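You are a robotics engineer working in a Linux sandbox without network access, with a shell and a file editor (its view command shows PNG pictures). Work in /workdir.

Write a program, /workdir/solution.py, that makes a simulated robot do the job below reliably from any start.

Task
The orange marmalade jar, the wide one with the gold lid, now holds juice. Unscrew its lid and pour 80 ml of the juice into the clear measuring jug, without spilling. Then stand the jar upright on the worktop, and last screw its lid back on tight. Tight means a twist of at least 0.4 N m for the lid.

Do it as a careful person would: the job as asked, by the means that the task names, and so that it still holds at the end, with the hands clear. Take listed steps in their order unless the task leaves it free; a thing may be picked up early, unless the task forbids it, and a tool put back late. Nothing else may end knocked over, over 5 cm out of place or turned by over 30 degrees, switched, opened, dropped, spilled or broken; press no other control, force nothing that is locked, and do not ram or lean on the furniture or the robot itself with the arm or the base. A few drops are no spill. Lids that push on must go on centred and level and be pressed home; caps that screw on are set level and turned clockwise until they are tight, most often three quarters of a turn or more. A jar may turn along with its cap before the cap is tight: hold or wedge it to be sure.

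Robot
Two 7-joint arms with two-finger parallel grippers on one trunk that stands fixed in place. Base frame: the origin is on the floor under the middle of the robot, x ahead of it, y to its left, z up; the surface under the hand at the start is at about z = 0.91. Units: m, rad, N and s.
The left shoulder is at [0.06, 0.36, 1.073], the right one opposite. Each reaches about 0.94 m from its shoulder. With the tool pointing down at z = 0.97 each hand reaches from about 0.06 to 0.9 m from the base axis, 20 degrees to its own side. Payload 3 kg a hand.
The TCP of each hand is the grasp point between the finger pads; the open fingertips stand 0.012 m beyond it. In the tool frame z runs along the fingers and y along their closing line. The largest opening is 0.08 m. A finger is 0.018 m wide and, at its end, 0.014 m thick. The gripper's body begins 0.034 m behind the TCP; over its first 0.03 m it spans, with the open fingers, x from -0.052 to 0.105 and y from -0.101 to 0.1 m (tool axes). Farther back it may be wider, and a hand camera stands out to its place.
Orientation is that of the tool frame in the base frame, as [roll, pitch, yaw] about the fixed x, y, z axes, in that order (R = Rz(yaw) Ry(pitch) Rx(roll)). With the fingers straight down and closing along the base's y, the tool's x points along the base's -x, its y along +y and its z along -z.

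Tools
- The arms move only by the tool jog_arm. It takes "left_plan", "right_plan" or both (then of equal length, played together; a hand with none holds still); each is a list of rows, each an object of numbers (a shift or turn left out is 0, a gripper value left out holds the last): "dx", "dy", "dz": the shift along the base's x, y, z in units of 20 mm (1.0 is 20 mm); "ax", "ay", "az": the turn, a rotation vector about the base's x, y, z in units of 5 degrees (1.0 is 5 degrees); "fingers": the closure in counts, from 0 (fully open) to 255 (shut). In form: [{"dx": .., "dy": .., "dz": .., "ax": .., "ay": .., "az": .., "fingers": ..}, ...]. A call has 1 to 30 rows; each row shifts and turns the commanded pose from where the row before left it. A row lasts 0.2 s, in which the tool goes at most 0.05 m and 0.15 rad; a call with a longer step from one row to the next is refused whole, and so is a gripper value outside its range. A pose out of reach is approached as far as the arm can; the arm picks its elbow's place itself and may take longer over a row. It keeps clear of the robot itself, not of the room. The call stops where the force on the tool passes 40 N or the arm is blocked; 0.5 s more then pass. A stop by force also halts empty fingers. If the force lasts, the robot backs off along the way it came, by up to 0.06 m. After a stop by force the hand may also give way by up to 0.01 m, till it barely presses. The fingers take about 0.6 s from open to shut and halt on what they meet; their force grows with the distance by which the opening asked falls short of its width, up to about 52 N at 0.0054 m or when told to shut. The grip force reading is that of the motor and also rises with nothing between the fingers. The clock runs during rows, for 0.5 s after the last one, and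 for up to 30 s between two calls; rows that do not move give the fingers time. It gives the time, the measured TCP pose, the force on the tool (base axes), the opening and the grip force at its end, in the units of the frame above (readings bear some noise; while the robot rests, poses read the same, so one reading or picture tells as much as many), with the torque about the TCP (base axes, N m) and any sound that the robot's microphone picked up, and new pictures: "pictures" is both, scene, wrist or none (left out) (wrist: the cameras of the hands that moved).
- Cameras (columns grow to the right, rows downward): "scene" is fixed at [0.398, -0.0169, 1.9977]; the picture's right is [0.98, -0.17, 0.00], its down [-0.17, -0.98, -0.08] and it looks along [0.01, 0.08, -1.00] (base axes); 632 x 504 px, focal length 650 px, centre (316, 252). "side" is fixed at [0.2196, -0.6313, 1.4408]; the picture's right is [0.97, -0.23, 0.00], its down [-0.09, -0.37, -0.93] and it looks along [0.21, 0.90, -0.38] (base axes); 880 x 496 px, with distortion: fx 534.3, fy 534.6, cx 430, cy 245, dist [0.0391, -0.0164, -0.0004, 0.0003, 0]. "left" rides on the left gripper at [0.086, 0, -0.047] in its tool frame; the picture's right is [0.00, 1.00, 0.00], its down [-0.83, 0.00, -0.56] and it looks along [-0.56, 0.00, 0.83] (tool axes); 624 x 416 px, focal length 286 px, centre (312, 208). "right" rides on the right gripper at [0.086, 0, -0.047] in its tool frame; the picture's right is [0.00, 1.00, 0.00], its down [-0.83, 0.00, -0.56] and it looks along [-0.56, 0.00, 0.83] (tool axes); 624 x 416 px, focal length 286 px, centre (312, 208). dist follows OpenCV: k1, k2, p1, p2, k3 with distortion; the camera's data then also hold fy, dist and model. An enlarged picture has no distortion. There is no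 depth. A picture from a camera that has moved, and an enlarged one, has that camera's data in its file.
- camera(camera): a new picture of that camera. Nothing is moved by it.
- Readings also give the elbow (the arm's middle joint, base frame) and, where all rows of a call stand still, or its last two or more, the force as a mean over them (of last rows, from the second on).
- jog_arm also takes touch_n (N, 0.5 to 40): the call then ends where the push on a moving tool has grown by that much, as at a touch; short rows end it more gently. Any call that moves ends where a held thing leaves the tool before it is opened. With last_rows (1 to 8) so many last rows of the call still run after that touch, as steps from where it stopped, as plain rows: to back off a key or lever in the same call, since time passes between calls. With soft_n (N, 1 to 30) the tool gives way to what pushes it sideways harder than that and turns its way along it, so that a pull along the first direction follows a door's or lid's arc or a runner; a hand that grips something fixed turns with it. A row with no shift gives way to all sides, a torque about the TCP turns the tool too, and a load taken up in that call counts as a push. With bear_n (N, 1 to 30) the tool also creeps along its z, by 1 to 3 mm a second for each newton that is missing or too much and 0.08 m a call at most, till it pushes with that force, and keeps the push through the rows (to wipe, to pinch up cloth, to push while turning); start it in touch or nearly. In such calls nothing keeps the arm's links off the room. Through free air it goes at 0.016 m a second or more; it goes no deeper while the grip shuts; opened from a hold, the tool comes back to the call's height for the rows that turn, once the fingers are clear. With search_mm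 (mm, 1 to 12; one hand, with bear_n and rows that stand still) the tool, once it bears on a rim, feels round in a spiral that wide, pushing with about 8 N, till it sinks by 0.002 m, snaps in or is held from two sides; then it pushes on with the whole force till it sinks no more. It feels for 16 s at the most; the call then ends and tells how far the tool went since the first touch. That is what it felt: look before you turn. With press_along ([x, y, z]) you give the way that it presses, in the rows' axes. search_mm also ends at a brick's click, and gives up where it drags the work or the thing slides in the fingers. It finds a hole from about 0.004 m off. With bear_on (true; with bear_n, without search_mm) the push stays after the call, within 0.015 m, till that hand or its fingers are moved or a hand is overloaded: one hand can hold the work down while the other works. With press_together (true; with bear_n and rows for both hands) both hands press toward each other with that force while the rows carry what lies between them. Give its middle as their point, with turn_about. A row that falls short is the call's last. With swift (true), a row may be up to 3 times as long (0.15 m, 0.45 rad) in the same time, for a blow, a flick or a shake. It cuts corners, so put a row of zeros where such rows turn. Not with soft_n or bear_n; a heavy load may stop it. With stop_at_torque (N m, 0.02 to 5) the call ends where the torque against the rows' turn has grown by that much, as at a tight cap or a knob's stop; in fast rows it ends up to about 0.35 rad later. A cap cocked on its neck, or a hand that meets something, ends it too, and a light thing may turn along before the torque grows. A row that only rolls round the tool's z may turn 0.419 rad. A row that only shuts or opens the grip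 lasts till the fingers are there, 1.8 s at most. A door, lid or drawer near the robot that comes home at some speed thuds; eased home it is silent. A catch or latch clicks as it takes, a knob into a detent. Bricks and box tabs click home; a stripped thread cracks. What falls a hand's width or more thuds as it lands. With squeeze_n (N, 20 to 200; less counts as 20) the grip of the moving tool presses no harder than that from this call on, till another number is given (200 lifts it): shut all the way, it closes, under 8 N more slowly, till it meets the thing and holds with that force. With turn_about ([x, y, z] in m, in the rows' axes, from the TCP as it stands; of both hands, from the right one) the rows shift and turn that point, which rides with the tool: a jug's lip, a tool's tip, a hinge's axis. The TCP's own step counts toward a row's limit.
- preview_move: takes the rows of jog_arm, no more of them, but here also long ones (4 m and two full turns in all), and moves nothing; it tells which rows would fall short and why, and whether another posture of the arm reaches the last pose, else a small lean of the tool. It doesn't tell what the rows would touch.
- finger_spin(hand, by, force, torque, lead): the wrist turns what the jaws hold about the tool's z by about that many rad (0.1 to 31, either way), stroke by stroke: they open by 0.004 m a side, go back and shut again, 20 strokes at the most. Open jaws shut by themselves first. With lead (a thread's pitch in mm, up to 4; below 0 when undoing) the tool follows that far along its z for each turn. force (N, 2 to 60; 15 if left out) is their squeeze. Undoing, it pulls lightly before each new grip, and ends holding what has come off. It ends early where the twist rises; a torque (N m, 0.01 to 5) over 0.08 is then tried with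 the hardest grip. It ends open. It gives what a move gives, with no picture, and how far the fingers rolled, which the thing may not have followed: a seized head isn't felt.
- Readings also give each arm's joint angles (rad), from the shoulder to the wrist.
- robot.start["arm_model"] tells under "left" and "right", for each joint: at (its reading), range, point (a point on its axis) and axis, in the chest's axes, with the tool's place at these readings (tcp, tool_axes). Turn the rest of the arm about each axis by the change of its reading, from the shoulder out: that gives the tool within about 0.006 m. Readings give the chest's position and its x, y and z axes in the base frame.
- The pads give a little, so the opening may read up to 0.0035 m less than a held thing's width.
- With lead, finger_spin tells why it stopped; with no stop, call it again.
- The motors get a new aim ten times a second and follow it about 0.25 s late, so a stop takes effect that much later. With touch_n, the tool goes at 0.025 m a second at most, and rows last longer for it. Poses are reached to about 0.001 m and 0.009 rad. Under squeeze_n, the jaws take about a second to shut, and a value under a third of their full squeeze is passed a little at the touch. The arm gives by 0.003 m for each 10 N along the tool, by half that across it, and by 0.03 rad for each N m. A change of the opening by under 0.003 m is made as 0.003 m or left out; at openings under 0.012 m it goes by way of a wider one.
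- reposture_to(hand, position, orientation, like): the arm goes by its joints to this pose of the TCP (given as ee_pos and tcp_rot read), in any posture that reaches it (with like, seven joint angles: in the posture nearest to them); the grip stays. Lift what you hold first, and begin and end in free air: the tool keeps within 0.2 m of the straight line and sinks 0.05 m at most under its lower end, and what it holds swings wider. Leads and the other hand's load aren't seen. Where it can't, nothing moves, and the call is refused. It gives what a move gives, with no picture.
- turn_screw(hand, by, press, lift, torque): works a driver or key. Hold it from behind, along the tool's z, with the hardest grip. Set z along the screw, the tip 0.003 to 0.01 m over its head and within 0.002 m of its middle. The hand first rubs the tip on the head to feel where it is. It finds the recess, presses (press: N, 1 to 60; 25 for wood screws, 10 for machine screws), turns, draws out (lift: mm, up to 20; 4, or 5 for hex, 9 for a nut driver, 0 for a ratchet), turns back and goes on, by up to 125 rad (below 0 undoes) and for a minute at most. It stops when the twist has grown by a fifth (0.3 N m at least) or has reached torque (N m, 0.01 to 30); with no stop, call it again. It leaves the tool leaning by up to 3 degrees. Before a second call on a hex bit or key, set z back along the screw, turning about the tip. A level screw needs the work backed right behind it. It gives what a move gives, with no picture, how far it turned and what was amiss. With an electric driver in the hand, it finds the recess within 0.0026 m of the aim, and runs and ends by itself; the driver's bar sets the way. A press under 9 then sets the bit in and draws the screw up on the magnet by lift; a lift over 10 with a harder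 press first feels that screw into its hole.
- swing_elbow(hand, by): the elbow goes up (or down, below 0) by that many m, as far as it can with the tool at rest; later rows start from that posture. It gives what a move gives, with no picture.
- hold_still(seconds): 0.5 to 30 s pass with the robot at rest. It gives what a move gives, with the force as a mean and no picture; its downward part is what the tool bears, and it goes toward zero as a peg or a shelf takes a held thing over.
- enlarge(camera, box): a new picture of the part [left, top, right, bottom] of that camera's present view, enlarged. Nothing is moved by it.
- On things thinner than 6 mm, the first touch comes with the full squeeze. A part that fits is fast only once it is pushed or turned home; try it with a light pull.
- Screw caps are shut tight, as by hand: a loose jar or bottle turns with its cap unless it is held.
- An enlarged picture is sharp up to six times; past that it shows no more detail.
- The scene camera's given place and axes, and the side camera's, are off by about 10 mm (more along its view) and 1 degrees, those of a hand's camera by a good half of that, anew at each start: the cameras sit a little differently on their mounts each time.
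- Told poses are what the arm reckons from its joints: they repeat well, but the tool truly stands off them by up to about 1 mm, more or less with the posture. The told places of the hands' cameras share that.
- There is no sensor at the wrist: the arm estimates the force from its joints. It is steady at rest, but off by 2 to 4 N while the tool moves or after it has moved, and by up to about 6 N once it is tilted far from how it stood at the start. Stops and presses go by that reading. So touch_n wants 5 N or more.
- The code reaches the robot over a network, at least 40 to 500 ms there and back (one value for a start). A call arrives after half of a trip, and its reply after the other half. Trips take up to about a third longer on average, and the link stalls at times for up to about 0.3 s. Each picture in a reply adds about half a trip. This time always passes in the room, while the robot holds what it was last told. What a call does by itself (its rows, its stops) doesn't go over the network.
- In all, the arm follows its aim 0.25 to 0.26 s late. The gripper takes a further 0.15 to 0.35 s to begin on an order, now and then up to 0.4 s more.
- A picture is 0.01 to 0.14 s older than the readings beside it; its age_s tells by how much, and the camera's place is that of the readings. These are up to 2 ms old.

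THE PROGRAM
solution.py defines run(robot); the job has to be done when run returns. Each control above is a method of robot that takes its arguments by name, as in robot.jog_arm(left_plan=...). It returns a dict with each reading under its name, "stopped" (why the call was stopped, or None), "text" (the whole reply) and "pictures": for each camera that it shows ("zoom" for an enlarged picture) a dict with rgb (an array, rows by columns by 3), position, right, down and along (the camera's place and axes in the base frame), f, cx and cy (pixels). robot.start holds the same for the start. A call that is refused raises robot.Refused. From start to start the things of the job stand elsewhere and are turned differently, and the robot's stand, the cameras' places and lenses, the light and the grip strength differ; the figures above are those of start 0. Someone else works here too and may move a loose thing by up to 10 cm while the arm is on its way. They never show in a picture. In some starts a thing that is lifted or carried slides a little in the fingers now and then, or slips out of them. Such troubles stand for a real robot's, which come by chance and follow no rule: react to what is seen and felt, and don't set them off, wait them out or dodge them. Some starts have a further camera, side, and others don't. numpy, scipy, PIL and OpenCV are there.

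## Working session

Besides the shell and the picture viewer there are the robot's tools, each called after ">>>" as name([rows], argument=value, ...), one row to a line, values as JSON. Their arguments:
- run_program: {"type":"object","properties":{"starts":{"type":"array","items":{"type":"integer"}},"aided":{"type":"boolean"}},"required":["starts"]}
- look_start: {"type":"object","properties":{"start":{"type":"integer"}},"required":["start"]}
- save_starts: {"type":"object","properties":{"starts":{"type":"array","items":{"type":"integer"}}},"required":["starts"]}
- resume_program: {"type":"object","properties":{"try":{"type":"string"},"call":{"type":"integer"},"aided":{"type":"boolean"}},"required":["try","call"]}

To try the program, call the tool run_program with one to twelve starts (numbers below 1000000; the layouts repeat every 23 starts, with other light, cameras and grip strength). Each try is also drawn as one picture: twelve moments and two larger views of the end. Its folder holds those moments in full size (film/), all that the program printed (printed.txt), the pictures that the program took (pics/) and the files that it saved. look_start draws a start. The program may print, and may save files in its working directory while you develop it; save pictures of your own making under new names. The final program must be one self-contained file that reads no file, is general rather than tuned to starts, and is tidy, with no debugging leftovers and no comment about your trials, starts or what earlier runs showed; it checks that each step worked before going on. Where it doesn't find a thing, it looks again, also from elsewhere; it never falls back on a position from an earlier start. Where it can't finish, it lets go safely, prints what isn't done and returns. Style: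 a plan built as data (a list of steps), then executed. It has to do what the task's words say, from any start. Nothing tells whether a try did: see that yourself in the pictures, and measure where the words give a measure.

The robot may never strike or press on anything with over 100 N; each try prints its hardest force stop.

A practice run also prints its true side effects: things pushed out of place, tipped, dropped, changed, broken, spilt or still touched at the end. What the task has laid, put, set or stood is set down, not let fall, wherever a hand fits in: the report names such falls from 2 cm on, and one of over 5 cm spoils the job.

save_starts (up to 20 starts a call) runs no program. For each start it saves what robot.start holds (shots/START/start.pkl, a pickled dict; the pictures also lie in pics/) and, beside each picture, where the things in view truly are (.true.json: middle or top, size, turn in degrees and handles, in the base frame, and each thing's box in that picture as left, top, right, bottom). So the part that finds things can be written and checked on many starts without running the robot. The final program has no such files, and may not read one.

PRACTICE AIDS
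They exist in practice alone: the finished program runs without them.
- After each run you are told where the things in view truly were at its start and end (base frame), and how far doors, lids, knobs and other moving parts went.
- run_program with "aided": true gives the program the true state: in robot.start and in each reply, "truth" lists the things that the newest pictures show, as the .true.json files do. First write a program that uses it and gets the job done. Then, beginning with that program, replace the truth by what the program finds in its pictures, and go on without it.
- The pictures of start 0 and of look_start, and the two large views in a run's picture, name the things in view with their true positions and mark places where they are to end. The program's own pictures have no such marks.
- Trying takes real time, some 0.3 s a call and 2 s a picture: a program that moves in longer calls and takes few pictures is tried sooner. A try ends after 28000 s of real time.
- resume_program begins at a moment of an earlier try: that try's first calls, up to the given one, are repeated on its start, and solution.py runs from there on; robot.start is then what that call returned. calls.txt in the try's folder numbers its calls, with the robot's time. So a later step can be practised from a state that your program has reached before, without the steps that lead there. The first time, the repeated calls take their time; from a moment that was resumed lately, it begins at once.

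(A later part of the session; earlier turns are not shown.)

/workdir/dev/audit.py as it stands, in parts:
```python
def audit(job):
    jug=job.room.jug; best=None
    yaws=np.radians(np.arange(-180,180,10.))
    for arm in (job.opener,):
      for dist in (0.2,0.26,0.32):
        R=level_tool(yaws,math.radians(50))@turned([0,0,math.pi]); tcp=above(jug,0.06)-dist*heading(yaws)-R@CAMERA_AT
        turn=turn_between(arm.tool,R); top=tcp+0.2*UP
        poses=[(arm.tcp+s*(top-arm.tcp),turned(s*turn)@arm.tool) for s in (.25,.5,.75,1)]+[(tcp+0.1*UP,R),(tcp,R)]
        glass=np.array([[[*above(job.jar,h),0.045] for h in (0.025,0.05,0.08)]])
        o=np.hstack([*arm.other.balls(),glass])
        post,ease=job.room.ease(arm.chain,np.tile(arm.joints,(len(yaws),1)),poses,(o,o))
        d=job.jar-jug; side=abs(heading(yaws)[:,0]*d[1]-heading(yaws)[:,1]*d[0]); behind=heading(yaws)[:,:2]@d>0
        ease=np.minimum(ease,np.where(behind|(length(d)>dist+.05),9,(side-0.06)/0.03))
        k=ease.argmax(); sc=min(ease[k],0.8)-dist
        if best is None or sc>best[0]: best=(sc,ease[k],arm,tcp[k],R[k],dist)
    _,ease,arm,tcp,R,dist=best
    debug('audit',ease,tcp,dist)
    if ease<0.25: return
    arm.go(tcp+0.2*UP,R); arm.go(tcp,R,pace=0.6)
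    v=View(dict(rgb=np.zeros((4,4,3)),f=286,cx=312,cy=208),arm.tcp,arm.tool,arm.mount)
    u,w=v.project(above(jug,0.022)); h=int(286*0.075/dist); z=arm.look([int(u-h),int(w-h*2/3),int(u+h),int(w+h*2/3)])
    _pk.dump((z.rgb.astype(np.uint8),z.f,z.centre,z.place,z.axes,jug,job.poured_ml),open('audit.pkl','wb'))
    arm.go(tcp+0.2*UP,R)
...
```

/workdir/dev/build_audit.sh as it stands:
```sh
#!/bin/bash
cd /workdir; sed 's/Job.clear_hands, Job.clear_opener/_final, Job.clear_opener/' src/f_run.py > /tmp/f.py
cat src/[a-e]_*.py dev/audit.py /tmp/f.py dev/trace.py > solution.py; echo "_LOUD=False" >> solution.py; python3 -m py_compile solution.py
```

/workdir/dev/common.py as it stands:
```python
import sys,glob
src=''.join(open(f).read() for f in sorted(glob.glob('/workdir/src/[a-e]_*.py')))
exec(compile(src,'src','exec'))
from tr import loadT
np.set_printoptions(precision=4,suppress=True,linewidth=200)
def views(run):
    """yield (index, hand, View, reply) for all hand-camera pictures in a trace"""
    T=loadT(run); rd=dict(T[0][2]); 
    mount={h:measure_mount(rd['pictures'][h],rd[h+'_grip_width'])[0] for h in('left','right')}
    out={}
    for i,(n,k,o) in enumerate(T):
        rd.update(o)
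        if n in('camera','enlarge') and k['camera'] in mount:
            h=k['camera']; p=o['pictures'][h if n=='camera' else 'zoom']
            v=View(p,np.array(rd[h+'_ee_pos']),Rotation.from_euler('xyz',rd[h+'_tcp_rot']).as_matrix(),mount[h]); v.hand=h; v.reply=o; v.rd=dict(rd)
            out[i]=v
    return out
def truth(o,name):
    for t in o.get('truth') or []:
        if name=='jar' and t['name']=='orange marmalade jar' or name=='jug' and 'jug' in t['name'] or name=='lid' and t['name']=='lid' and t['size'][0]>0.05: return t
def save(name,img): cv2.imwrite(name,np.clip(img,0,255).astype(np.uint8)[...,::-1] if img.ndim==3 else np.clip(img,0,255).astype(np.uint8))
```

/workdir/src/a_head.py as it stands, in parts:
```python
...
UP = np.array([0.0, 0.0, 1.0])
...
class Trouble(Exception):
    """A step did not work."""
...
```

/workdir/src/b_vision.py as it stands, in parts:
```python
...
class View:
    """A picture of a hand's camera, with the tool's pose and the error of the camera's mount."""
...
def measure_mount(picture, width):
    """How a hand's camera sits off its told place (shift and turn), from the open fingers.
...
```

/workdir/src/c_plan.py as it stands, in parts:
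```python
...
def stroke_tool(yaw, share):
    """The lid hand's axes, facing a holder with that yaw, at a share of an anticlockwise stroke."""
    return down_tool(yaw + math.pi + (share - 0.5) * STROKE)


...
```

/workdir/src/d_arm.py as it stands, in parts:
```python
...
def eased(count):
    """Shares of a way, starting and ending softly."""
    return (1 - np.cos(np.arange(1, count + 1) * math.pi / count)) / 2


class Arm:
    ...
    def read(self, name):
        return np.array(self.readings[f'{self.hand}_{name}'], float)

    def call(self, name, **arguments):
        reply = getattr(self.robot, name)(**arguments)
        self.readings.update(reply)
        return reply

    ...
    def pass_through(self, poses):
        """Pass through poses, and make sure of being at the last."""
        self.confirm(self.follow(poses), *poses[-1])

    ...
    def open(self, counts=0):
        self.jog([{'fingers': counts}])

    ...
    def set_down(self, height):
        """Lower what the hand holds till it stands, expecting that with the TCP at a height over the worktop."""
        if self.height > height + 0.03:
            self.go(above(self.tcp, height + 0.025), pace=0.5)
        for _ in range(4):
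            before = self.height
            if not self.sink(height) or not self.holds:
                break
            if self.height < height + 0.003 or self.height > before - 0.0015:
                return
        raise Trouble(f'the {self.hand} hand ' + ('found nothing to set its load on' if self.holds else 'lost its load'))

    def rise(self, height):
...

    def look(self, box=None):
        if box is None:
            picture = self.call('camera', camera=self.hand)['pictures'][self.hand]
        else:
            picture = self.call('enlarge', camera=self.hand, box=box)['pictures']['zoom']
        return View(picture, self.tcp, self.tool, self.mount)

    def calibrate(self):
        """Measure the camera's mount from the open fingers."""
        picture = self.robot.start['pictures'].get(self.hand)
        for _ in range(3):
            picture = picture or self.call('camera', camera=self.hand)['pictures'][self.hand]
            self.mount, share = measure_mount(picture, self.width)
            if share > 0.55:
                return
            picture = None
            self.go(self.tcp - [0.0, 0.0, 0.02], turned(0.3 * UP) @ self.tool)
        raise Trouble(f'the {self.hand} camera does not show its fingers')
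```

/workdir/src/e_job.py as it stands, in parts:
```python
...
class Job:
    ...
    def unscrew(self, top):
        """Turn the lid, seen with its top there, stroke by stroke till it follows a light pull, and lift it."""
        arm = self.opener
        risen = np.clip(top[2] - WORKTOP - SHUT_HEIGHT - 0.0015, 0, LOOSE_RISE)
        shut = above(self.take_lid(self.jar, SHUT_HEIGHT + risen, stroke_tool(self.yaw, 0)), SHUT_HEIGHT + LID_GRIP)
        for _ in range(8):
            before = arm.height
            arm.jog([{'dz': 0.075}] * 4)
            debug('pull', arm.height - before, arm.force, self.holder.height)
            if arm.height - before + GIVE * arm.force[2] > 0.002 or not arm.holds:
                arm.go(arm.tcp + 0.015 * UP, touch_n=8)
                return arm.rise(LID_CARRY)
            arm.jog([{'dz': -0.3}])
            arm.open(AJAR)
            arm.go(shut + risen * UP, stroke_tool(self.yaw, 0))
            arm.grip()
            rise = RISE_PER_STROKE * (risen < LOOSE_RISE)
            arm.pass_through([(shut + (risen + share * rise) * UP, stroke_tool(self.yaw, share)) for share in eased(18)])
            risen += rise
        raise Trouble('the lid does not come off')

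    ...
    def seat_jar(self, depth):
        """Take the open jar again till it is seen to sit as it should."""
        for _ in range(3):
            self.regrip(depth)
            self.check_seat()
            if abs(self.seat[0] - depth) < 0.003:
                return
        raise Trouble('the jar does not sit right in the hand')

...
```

```bash
cd /workdir; python3 - <<'E'
def edit(p,*pairs):
    s=open(p).read()
    for a,b in pairs:
        assert s.count(a)==1,a
        s=s.replace(a,b)
    open(p,'w').write(s)
edit('src/d_arm.py',('''    def look(self, box=None):
        if box is None:
            picture = self.call('camera', camera=self.hand)['pictures'][self.hand]
        else:
            picture = self.call('enlarge', camera=self.hand, box=box)['pictures']['zoom']
        return View(picture, self.tcp, self.tool, self.mount)
''','''    def picture(self):
        return self.call('camera', camera=self.hand)['pictures'][self.hand]

    def look(self):
        return View(self.picture(), self.tcp, self.tool, self.mount)
'''),
('''        picture = self.robot.start['pictures'].get(self.hand)
        for _ in range(3):
            picture = picture or self.call('camera', camera=self.hand)['pictures'][self.hand]
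            self.mount, share = measure_mount(picture, self.width)
            if share > 0.55:
                return
            picture = None
''','''        for _ in range(3):
            self.mount, share = measure_mount(self.picture(), self.width)
            if share > 0.55:
                return
'''),
('''        raise Trouble(f'the {self.hand} hand ' + ('found nothing to set its load on' if self.holds else 'lost its load'))
''','''        fault = 'found nothing to set its load on' if self.holds else 'lost its load'
        raise Trouble(f'the {self.hand} hand {fault}')
'''))
edit('src/e_job.py',('''            arm.pass_through([(shut + (risen + share * rise) * UP, stroke_tool(self.yaw, share)) for share in eased(18)])
''','''            arm.pass_through([(shut + (risen + share * rise) * UP, stroke_tool(self.yaw, share))
                              for share in eased(18)])
'''))
edit('dev/audit.py',("z=arm.look([int(u-h),int(w-h*2/3),int(u+h),int(w+h*2/3)])","z=View(arm.call('enlarge',camera=arm.hand,box=[int(u-h),int(w-h*2/3),int(u+h),int(w+h*2/3)])['pictures']['zoom'],arm.tcp,arm.tool,arm.mount)"))
E
python3 dev/build_final.py; dev/build_audit.sh
```

```text
unused ['_', '__init__', 'run']
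long [] 1295
```

>>> run_program(starts=[60,61,62,63,64,65,66,67,68,69,70,71])

```text
start 60: the program ran to its end; ended at 367 s after 186 calls; force stops 0; side effects: none; picture: runs/041_start60/film.png
truly, at the start (base frame, m): orange marmalade jar middle [0.39, -0.144, 0.961], turned -5.0 degrees; measuring jug middle [0.513, 0.113, 0.982], turned 25.0 degrees; main worktop top [0.79, -0.014, 0.91], turned 90.0 degrees; lid middle [0.665, -0.312, 1.004], turned 110.0 degrees; lid middle [0.39, -0.144, 1.009], turned -5.0 degrees; spice jar middle [0.665, -0.312, 0.96], turned 110.0 degrees
truly, at the end (base frame, m): orange marmalade jar middle [0.391, -0.144, 0.961], turned -5.0 degrees; measuring jug middle [0.513, 0.113, 0.982], turned 25.0 degrees; main worktop top [0.79, -0.014, 0.91], turned 90.0 degrees; lid middle [0.391, -0.144, 1.009], turned 84.0 degrees; blender plug middle [0.68, 0.047, 0.978], turned 0.0 degrees
truly, parts that move: blender rotor turns from 0 (shut) to 360 (open) degrees: 0 at the start, 0 to 0 on the way, 0 at the end; dial turns from 0 (shut) to 355 (open) degrees: 0 at the start, 0 to 0 on the way, 0 at the end
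[186] Done: 81 ml poured, and the jar is shut.

start 61: the program ran to its end; ended at 533 s after 251 calls; force stops 0; side effects: none; picture: runs/041_start61/film.png
truly, at the start (base frame, m): orange marmalade jar middle [0.484, 0.02, 0.961], turned -49.0 degrees; measuring jug middle [0.331, 0.339, 0.982], turned 60.0 degrees; main worktop top [0.69, 0.186, 0.91], turned 90.0 degrees; lid middle [0.484, 0.02, 1.009], turned -49.0 degrees; blender plug middle [0.58, 0.247, 0.978], turned 0.0 degrees
truly, at the end (base frame, m): orange marmalade jar middle [0.484, 0.02, 0.961], turned -42.0 degrees; measuring jug middle [0.331, 0.339, 0.982], turned 60.0 degrees; main worktop top [0.69, 0.186, 0.91], turned 90.0 degrees; lid middle [0.484, 0.02, 1.01], turned 44.0 degrees; blender plug middle [0.58, 0.247, 0.978], turned 0.0 degrees
truly, parts that move: front right burner knob turns from 0 (shut) to 245 (open) degrees: 230 at the start, 230 to 230 on the way, 230 at the end; blender rotor turns from 0 (shut) to 360 (open) degrees: 0 at the start, 0 to 0 on the way, 0 at the end; blender button slides from 0 (shut) to 3 (open) mm: -0 at the start, -0 to -0 on the way, -0 at the end; dial turns from 0 (shut) to 355 (open) degrees: 0 at the start, 0 to 0 on the way, 0 at the end; back right burner knob turns from 0 (shut) to 245 (open) degrees: 0 at the start, 0 to 0 on the way, 0 at the end
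[151] Could not pour 80 ml into the jug: the juice does not run.
[251] Done: 78 ml poured, and the jar is shut.

start 62: the program ran to its end; ended at 443 s after 202 calls; force stops 0; side effects: none; picture: runs/041_start62/film.png
truly, at the start (base frame, m): orange marmalade jar middle [0.384, -0.036, 0.961], turned 2.0 degrees; measuring jug middle [0.49, 0.178, 0.982], turned 180.0 degrees; main worktop top [0.74, 0.186, 0.91], turned 90.0 degrees; lid middle [0.384, -0.036, 1.009], turned 2.0 degrees; lid middle [0.615, -0.218, 1.004], turned 110.0 degrees; blender plug middle [0.63, 0.247, 0.978], turned 0.0 degrees; spice jar middle [0.615, -0.218, 0.96], turned 110.0 degrees
truly, at the end (base frame, m): orange marmalade jar middle [0.382, -0.036, 0.961], turned 6.0 degrees; measuring jug middle [0.49, 0.178, 0.982], turned -180.0 degrees; main worktop top [0.74, 0.186, 0.91], turned 90.0 degrees; lid middle [0.382, -0.036, 1.009], turned 91.0 degrees; blender plug middle [0.63, 0.247, 0.978], turned 0.0 degrees
truly, parts that move: front right burner knob turns from 0 (shut) to 245 (open) degrees: 230 at the start, 230 to 230 on the way, 230 at the end; blender rotor turns from 0 (shut) to 360 (open) degrees: 0 at the start, 0 to 0 on the way, 0 at the end
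[202] Done: 82 ml poured, and the jar is shut.

start 63: the program ran to its end; ended at 489 s after 204 calls; force stops 0; side effects: none; picture: runs/041_start63/film.png
truly, at the start (base frame, m): orange marmalade jar middle [0.494, 0.095, 0.961], turned -141.0 degrees; measuring jug middle [0.351, 0.343, 0.982], turned -67.0 degrees; main worktop top [0.69, 0.186, 0.91], turned 90.0 degrees; blender plug middle [0.58, 0.247, 0.978], turned 0.0 degrees; lid middle [0.494, 0.095, 1.009], turned -141.0 degrees; lid middle [0.565, -0.161, 1.004], turned 110.0 degrees
truly, at the end (base frame, m): orange marmalade jar middle [0.451, 0.029, 0.961], turned -138.0 degrees; measuring jug middle [0.351, 0.343, 0.982], turned -67.0 degrees; main worktop top [0.69, 0.186, 0.91], turned 90.0 degrees; lid middle [0.451, 0.029, 1.009], turned -44.0 degrees; blender plug middle [0.58, 0.247, 0.978], turned 0.0 degrees
truly, parts that move: blender rotor turns from 0 (shut) to 360 (open) degrees: 0 at the start, 0 to 0 on the way, 0 at the end; blender button slides from 0 (shut) to 3 (open) mm: -0 at the start, -0 to -0 on the way, -0 at the end; dial turns from 0 (shut) to 355 (open) degrees: 0 at the start, 0 to 0 on the way, 0 at the end; front right burner knob turns from 0 (shut) to 245 (open) degrees: 230 at the start, 230 to 230 on the way, 230 at the end
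[204] Done: 79 ml poured, and the jar is shut.

start 64: the program ran to its end; ended at 447 s after 198 calls; force stops 0; side effects: none; picture: runs/041_start64/film.png
truly, at the start (base frame, m): orange marmalade jar middle [0.329, -0.02, 0.961], turned -61.0 degrees; measuring jug middle [0.352, 0.158, 0.982], turned -23.0 degrees; main worktop top [0.74, 0.136, 0.91], turned 90.0 degrees; lid middle [0.615, -0.249, 1.004], turned 110.0 degrees; blender plug middle [0.63, 0.197, 0.978], turned 0.0 degrees; spice jar middle [0.615, -0.249, 0.96], turned 110.0 degrees; lid middle [0.329, -0.02, 1.009], turned -61.0 degrees; salt shaker middle [0.7, -0.319, 0.954], turned 90.0 degrees
truly, at the end (base frame, m): orange marmalade jar middle [0.359, -0.09, 0.961], turned -61.0 degrees; measuring jug middle [0.352, 0.158, 0.982], turned -23.0 degrees; main worktop top [0.74, 0.136, 0.91], turned 90.0 degrees; lid middle [0.359, -0.09, 1.009], turned -61.0 degrees; blender plug middle [0.63, 0.197, 0.978], turned 0.0 degrees; blender rotor middle [0.693, -0.096, 0.942], turned to 0.0 degrees (shut 0.0, open 360.0); lid middle [0.615, -0.249, 1.004], turned 110.0 degrees; spice jar middle [0.615, -0.249, 0.96], turned 110.0 degrees
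truly, parts that move: blender rotor turns from 0 (shut) to 360 (open) degrees: 0 at the start, 0 to 0 on the way, 0 at the end; front right burner knob turns from 0 (shut) to 245 (open) degrees: 230 at the start, 230 to 230 on the way, 230 at the end
[198] Done: 80 ml poured, and the jar is shut.

start 65: the program ran to its end; ended at 410 s after 199 calls; force stops 0; side effects: none; picture: runs/041_start65/film.png
truly, at the start (base frame, m): orange marmalade jar middle [0.278, -0.133, 0.961], turned 68.0 degrees; measuring jug middle [0.393, 0.102, 0.982], turned -137.0 degrees; main worktop top [0.69, -0.014, 0.91], turned 90.0 degrees; lid middle [0.496, -0.48, 1.004], turned 110.0 degrees; blender plug middle [0.58, 0.047, 0.978], turned 0.0 degrees; blender rotor middle [0.643, -0.246, 0.942], turned to 0.0 degrees (shut 0.0, open 360.0); spice jar middle [0.496, -0.48, 0.96], turned 110.0 degrees; salt shaker middle [0.581, -0.55, 0.954], turned 90.0 degrees; dial middle [0.57, 0.43, 0.958], turned to 0.0 degrees (shut 0.0, open 355.0)
truly, at the end (base frame, m): orange marmalade jar middle [0.299, -0.119, 0.961], turned 68.0 degrees; measuring jug middle [0.393, 0.102, 0.982], turned -137.0 degrees; main worktop top [0.69, -0.014, 0.91], turned 90.0 degrees; lid middle [0.299, -0.119, 1.009], turned 155.0 degrees; blender plug middle [0.58, 0.047, 0.978], turned 0.0 degrees
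truly, parts that move: blender rotor turns from 0 (shut) to 360 (open) degrees: 0 at the start, 0 to 0 on the way, 0 at the end; dial turns from 0 (shut) to 355 (open) degrees: 0 at the start, 0 to 0 on the way, 0 at the end
[199] Done: 81 ml poured, and the jar is shut.

start 66: the program ran to its end; ended at 389 s after 203 calls; force stops 0; side effects: none; picture: runs/041_start66/film.png
truly, at the start (base frame, m): orange marmalade jar middle [0.28, 0.031, 0.961], turned -65.0 degrees; measuring jug middle [0.403, 0.379, 0.982], turned 15.0 degrees; main worktop top [0.69, 0.186, 0.91], turned 90.0 degrees; lid middle [0.28, 0.031, 1.009], turned -65.0 degrees; lid middle [0.565, -0.243, 1.004], turned 110.0 degrees; blender rotor middle [0.643, -0.046, 0.942], turned to 0.0 degrees (shut 0.0, open 360.0); spice jar middle [0.565, -0.243, 0.96], turned 110.0 degrees; blender plug middle [0.58, 0.247, 0.978], turned 0.0 degrees
truly, at the end (base frame, m): orange marmalade jar middle [0.301, 0.001, 0.961], turned -67.0 degrees; measuring jug middle [0.403, 0.379, 0.982], turned 15.0 degrees; main worktop top [0.69, 0.186, 0.91], turned 90.0 degrees; lid middle [0.301, 0.001, 1.01], turned 21.0 degrees; blender plug middle [0.58, 0.247, 0.978], turned 0.0 degrees
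truly, parts that move: blender rotor turns from 0 (shut) to 360 (open) degrees: 0 at the start, 0 to 0 on the way, 0 at the end; front right burner knob turns from 0 (shut) to 245 (open) degrees: 230 at the start, 230 to 230 on the way, 230 at the end; back right burner knob turns from 0 (shut) to 245 (open) degrees: 0 at the start, 0 to 0 on the way, 0 at the end; dial turns from 0 (shut) to 355 (open) degrees: 0 at the start, 0 to 0 on the way, 0 at the end
[203] Done: 82 ml poured, and the jar is shut.

start 67: the program ran to its end; ended at 440 s after 211 calls; force stops 0; side effects: none; picture: runs/041_start67/film.png
truly, at the start (base frame, m): orange marmalade jar middle [0.282, -0.005, 0.961], turned 108.0 degrees; measuring jug middle [0.52, -0.053, 0.982], turned 97.0 degrees; main worktop top [0.69, 0.136, 0.91], turned 90.0 degrees; lid middle [0.633, -0.33, 1.004], turned 110.0 degrees; blender plug middle [0.58, 0.197, 0.978], turned 0.0 degrees; spice jar middle [0.633, -0.33, 0.96], turned 110.0 degrees; lid middle [0.282, -0.005, 1.009], turned 108.0 degrees
truly, at the end (base frame, m): orange marmalade jar middle [0.3, -0.121, 0.961], turned 106.0 degrees; measuring jug middle [0.52, -0.053, 0.982], turned 97.0 degrees; main worktop top [0.69, 0.136, 0.91], turned 90.0 degrees; lid middle [0.3, -0.121, 1.01], turned -152.0 degrees; blender plug middle [0.58, 0.197, 0.978], turned 0.0 degrees; blender rotor middle [0.643, -0.096, 0.942], turned to 0.0 degrees (shut 0.0, open 360.0)
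truly, parts that move: blender rotor turns from 0 (shut) to 360 (open) degrees: 0 at the start, 0 to 0 on the way, 0 at the end; front right burner knob turns from 0 (shut) to 245 (open) degrees: 230 at the start, 230 to 230 on the way, 230 at the end; back right burner knob turns from 0 (shut) to 245 (open) degrees: 0 at the start, 0 to 0 on the way, 0 at the end
[211] Done: 82 ml poured, and the jar is shut.

start 68: the program ran to its end; ended at 408 s after 195 calls; force stops 0; side effects: none; picture: runs/041_start68/film.png
truly, at the start (base frame, m): orange marmalade jar middle [0.445, -0.192, 0.961], turned -127.0 degrees; measuring jug middle [0.368, 0.044, 0.982], turned 160.0 degrees; main worktop top [0.69, 0.136, 0.91], turned 90.0 degrees; lid middle [0.518, -0.33, 1.004], turned 110.0 degrees; lid middle [0.445, -0.192, 1.009], turned -127.0 degrees; spice jar middle [0.518, -0.33, 0.96], turned 110.0 degrees; salt shaker middle [0.603, -0.4, 0.954], turned 90.0 degrees; blender rotor middle [0.643, -0.096, 0.942], turned to 0.0 degrees (shut 0.0, open 360.0); front right burner knob middle [0.567, -0.565, 0.926], turned to 230.0 degrees (shut 0.0, open 245.0)
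truly, at the end (base frame, m): orange marmalade jar middle [0.36, -0.211, 0.961], turned -124.0 degrees; measuring jug middle [0.368, 0.044, 0.982], turned 160.0 degrees; main worktop top [0.69, 0.136, 0.91], turned 90.0 degrees; lid middle [0.36, -0.211, 1.009], turned -142.0 degrees; blender plug middle [0.58, 0.197, 0.978], turned 0.0 degrees
truly, parts that move: blender rotor turns from 0 (shut) to 360 (open) degrees: 0 at the start, 0 to 0 on the way, 0 at the end; front right burner knob turns from 0 (shut) to 245 (open) degrees: 230 at the start, 230 to 230 on the way, 230 at the end; back right burner knob turns from 0 (shut) to 245 (open) degrees: 0 at the start, 0 to 0 on the way, 0 at the end; oven knob turns from 0 (shut) to 245 (open) degrees: 0 at the start, 0 to 0 on the way, 0 at the end
[195] Done: 77 ml poured, and the jar is shut.

start 69: the program ran to its end; ended at 368 s after 184 calls; force stops 0; side effects: none; picture: runs/041_start69/film.png
truly, at the start (base frame, m): orange marmalade jar middle [0.412, -0.117, 0.961], turned -28.0 degrees; measuring jug middle [0.439, 0.301, 0.982], turned 135.0 degrees; main worktop top [0.74, 0.236, 0.91], turned 90.0 degrees; lid middle [0.412, -0.117, 1.009], turned -28.0 degrees; lid middle [0.615, -0.098, 1.004], turned 110.0 degrees; blender plug middle [0.63, 0.297, 0.978], turned 0.0 degrees; spice jar middle [0.615, -0.098, 0.96], turned 110.0 degrees
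truly, at the end (base frame, m): orange marmalade jar middle [0.412, -0.117, 0.961], turned -27.0 degrees; measuring jug middle [0.439, 0.301, 0.982], turned 135.0 degrees; main worktop top [0.74, 0.236, 0.91], turned 90.0 degrees; lid middle [0.412, -0.117, 1.009], turned 62.0 degrees; blender plug middle [0.63, 0.297, 0.978], turned 0.0 degrees; lid middle [0.615, -0.098, 1.004], turned 110.0 degrees; spice jar middle [0.615, -0.098, 0.96], turned 110.0 degrees; blender rotor middle [0.693, 0.004, 0.942], turned to 0.0 degrees (shut 0.0, open 360.0)
truly, parts that move: front right burner knob turns from 0 (shut) to 245 (open) degrees: 230 at the start, 230 to 230 on the way, 230 at the end; blender rotor turns from 0 (shut) to 360 (open) degrees: 0 at the start, 0 to 0 on the way, 0 at the end; back right burner knob turns from 0 (shut) to 245 (open) degrees: 0 at the start, 0 to 0 on the way, 0 at the end
[184] Done: 81 ml poured, and the jar is shut.

start 70: the program ran to its end; ended at 416 s after 223 calls; force stops 0; side effects: none; picture: runs/041_start70/film.png
truly, at the start (base frame, m): orange marmalade jar middle [0.511, 0.06, 0.961], turned -52.0 degrees; measuring jug middle [0.346, 0.383, 0.982], turned -62.0 degrees; main worktop top [0.69, 0.236, 0.91], turned 90.0 degrees; lid middle [0.511, 0.06, 1.009], turned -52.0 degrees; lid middle [0.565, -0.089, 1.004], turned 110.0 degrees; spice jar middle [0.565, -0.089, 0.96], turned 110.0 degrees; blender plug middle [0.58, 0.297, 0.978], turned 0.0 degrees; blender rotor middle [0.643, 0.004, 0.942], turned to 0.0 degrees (shut 0.0, open 360.0); salt shaker middle [0.65, -0.159, 0.954], turned 90.0 degrees
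truly, at the end (base frame, m): orange marmalade jar middle [0.448, 0.059, 0.961], turned -45.0 degrees; measuring jug middle [0.346, 0.383, 0.982], turned -62.0 degrees; main worktop top [0.69, 0.236, 0.91], turned 90.0 degrees; lid middle [0.448, 0.059, 1.009], turned 39.0 degrees; blender plug middle [0.58, 0.297, 0.978], turned 0.0 degrees
truly, parts that move: blender rotor turns from 0 (shut) to 360 (open) degrees: 0 at the start, 0 to 0 on the way, 0 at the end; blender button slides from 0 (shut) to 3 (open) mm: -0 at the start, -0 to -0 on the way, -0 at the end; front right burner knob turns from 0 (shut) to 245 (open) degrees: 230 at the start, 230 to 230 on the way, 230 at the end; back right burner knob turns from 0 (shut) to 245 (open) degrees: 0 at the start, 0 to 0 on the way, 0 at the end; dial turns from 0 (shut) to 355 (open) degrees: 0 at the start, 0 to 0 on the way, 0 at the end
[86] Could not pour 80 ml into the jug: the left hand did not get to [0.447 0.06  1.136] (stopped in row 7 (left hand): the held thing left the tool; the commanded pose i
[223] Done: 77 ml poured, and the jar is shut.

start 71: the program ran to its end; ended at 433 s after 197 calls; force stops 0; side effects: none; picture: runs/041_start71/film.png
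truly, at the start (base frame, m): orange marmalade jar middle [0.29, 0.24, 0.961], turned 48.0 degrees; measuring jug middle [0.427, 0.424, 0.982], turned 83.0 degrees; main worktop top [0.69, 0.186, 0.91], turned 90.0 degrees; lid middle [0.29, 0.24, 1.009], turned 48.0 degrees; lid middle [0.565, -0.161, 1.004], turned 110.0 degrees; blender plug middle [0.58, 0.247, 0.978], turned 0.0 degrees
truly, at the end (base frame, m): orange marmalade jar middle [0.301, 0.027, 0.961], turned 48.0 degrees; measuring jug middle [0.427, 0.424, 0.982], turned 83.0 degrees; main worktop top [0.69, 0.186, 0.91], turned 90.0 degrees; blender plug middle [0.58, 0.247, 0.978], turned 0.0 degrees; lid middle [0.301, 0.027, 1.009], turned 65.0 degrees
truly, parts that move: blender rotor turns from 0 (shut) to 360 (open) degrees: 0 at the start, 0 to 0 on the way, 0 at the end; dial turns from 0 (shut) to 355 (open) degrees: 0 at the start, 0 to 0 on the way, 0 at the end; front right burner knob turns from 0 (shut) to 245 (open) degrees: 230 at the start, 230 to 230 on the way, 230 at the end
[197] Done: 82 ml poured, and the jar is shut.
```

```bash
cd /workdir/dev; python3 t31.py 041 | awk '{printf "%s g%s t%.1f; ",$1,$3,$5*1.337}'; echo; grep -E "POURED|aimed|still|seat" ../runs/041_start61/log.txt | cut -c1-70 | paste - - - | head -30; grep -h "] still" ../runs/03[389]_*/log.txt ../runs/041_*/log.txt | awk '{print $3}' | sort -g | head -40 | tr '\n' ' '
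```

```text
041_start60 g81.2 t80.1; 041_start61 g78.1 t80.2; 041_start62 g82.0 t82.2; 041_start63 g79.3 t78.5; 041_start64 g79.9 t77.8; 041_start65 g80.9 t79.4; 041_start66 g81.9 t79.0; 041_start67 g82.1 t80.5; 041_start68 g77.5 t74.3; 041_start69 g81.1 t81.4; 041_start70 g77.1 t74.9; 041_start71 g81.5 t82.0; 
[71] seat [ 5.2081 -0.586  44.9799 20.3039]	[77] seat [ 6.2849 -0.8194 43.7693 13.4435]	[82] seat [  5.5185  -0.5601  44.0681 -17.1361]
[82] POURED 0 full 155.1 extra 3	[84] still 0.1208	[87] aimed 77.03 77.04
[91] seat [  4.9487  -0.6101  43.509  -54.9729]	[91] POURED 39.53 full 155.1 extra 3	[93] still 0.1484
[96] aimed 79.35 78.94	[100] seat [   3.1848   -0.5758   43.3606 -114.4091]	[100] POURED 40.59 full 155.1 extra 3
[102] still 0.1586	[105] aimed 79.41 79.43	[109] seat [   3.1896   -0.5875   43.3415 -114.2341]
[109] POURED 64.61 full 155.1 extra 3	[111] still 0.1725	[114] aimed 81.86 81.68
[118] seat [   2.7859   -0.4427   41.0048 -174.2633]	[118] POURED 72.82 full 155.1 extra 3.297	[120] still 0.2175
[123] aimed 81.68 81.73	[127] seat [   5.2912   -0.3894   41.3231 -202.5842]	[127] POURED 71.83 full 155.1 extra 3.297
[129] still 0.2148	[132] aimed 81.62 81.37	[136] seat [   5.415    -0.4199   41.1221 -208.9104]
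[136] POURED 73.54 full 155.1 extra 3.297	[138] still 0.2177	[141] aimed 82.25 82.21
[145] seat [   5.4474   -0.4762   41.0868 -209.236 ]	[145] POURED 73.37 full 155.1 extra 3.689	[147] still 0.207
[150] aimed 83.12 83.11	[154] seat [   5.3974   -0.4823   41.2395 -202.8387]	[159] seat [   5.4432   -0.4724   41.1422 -206.6053]
[159] POURED 75.06 full 155.1 extra 4.561	[161] still 0.2297	[164] aimed 83.08 83.09
[168] seat [   5.428    -0.4374   41.1427 -208.3115]	[168] POURED 78.13 full 155.1 extra 4.561	[184] seat [ 9.7039 -0.5356 44.6037 18.3376]
0.02056 0.02191 0.02322 0.08473 0.1208 0.1319 0.1349 0.1356 0.1384 0.1406 0.1412 0.1427 0.1431 0.1432 0.1448 0.1477 0.1478 0.1484 0.1492 0.1495 0.1504 0.1522 0.153 0.1533 0.1543 0.1562 0.1564 0.1586 0.1592 0.1597 0.1619 0.1624 0.1636 0.1638 0.1654 0.1656 0.1673 0.1679 0.1696 0.1697 
```

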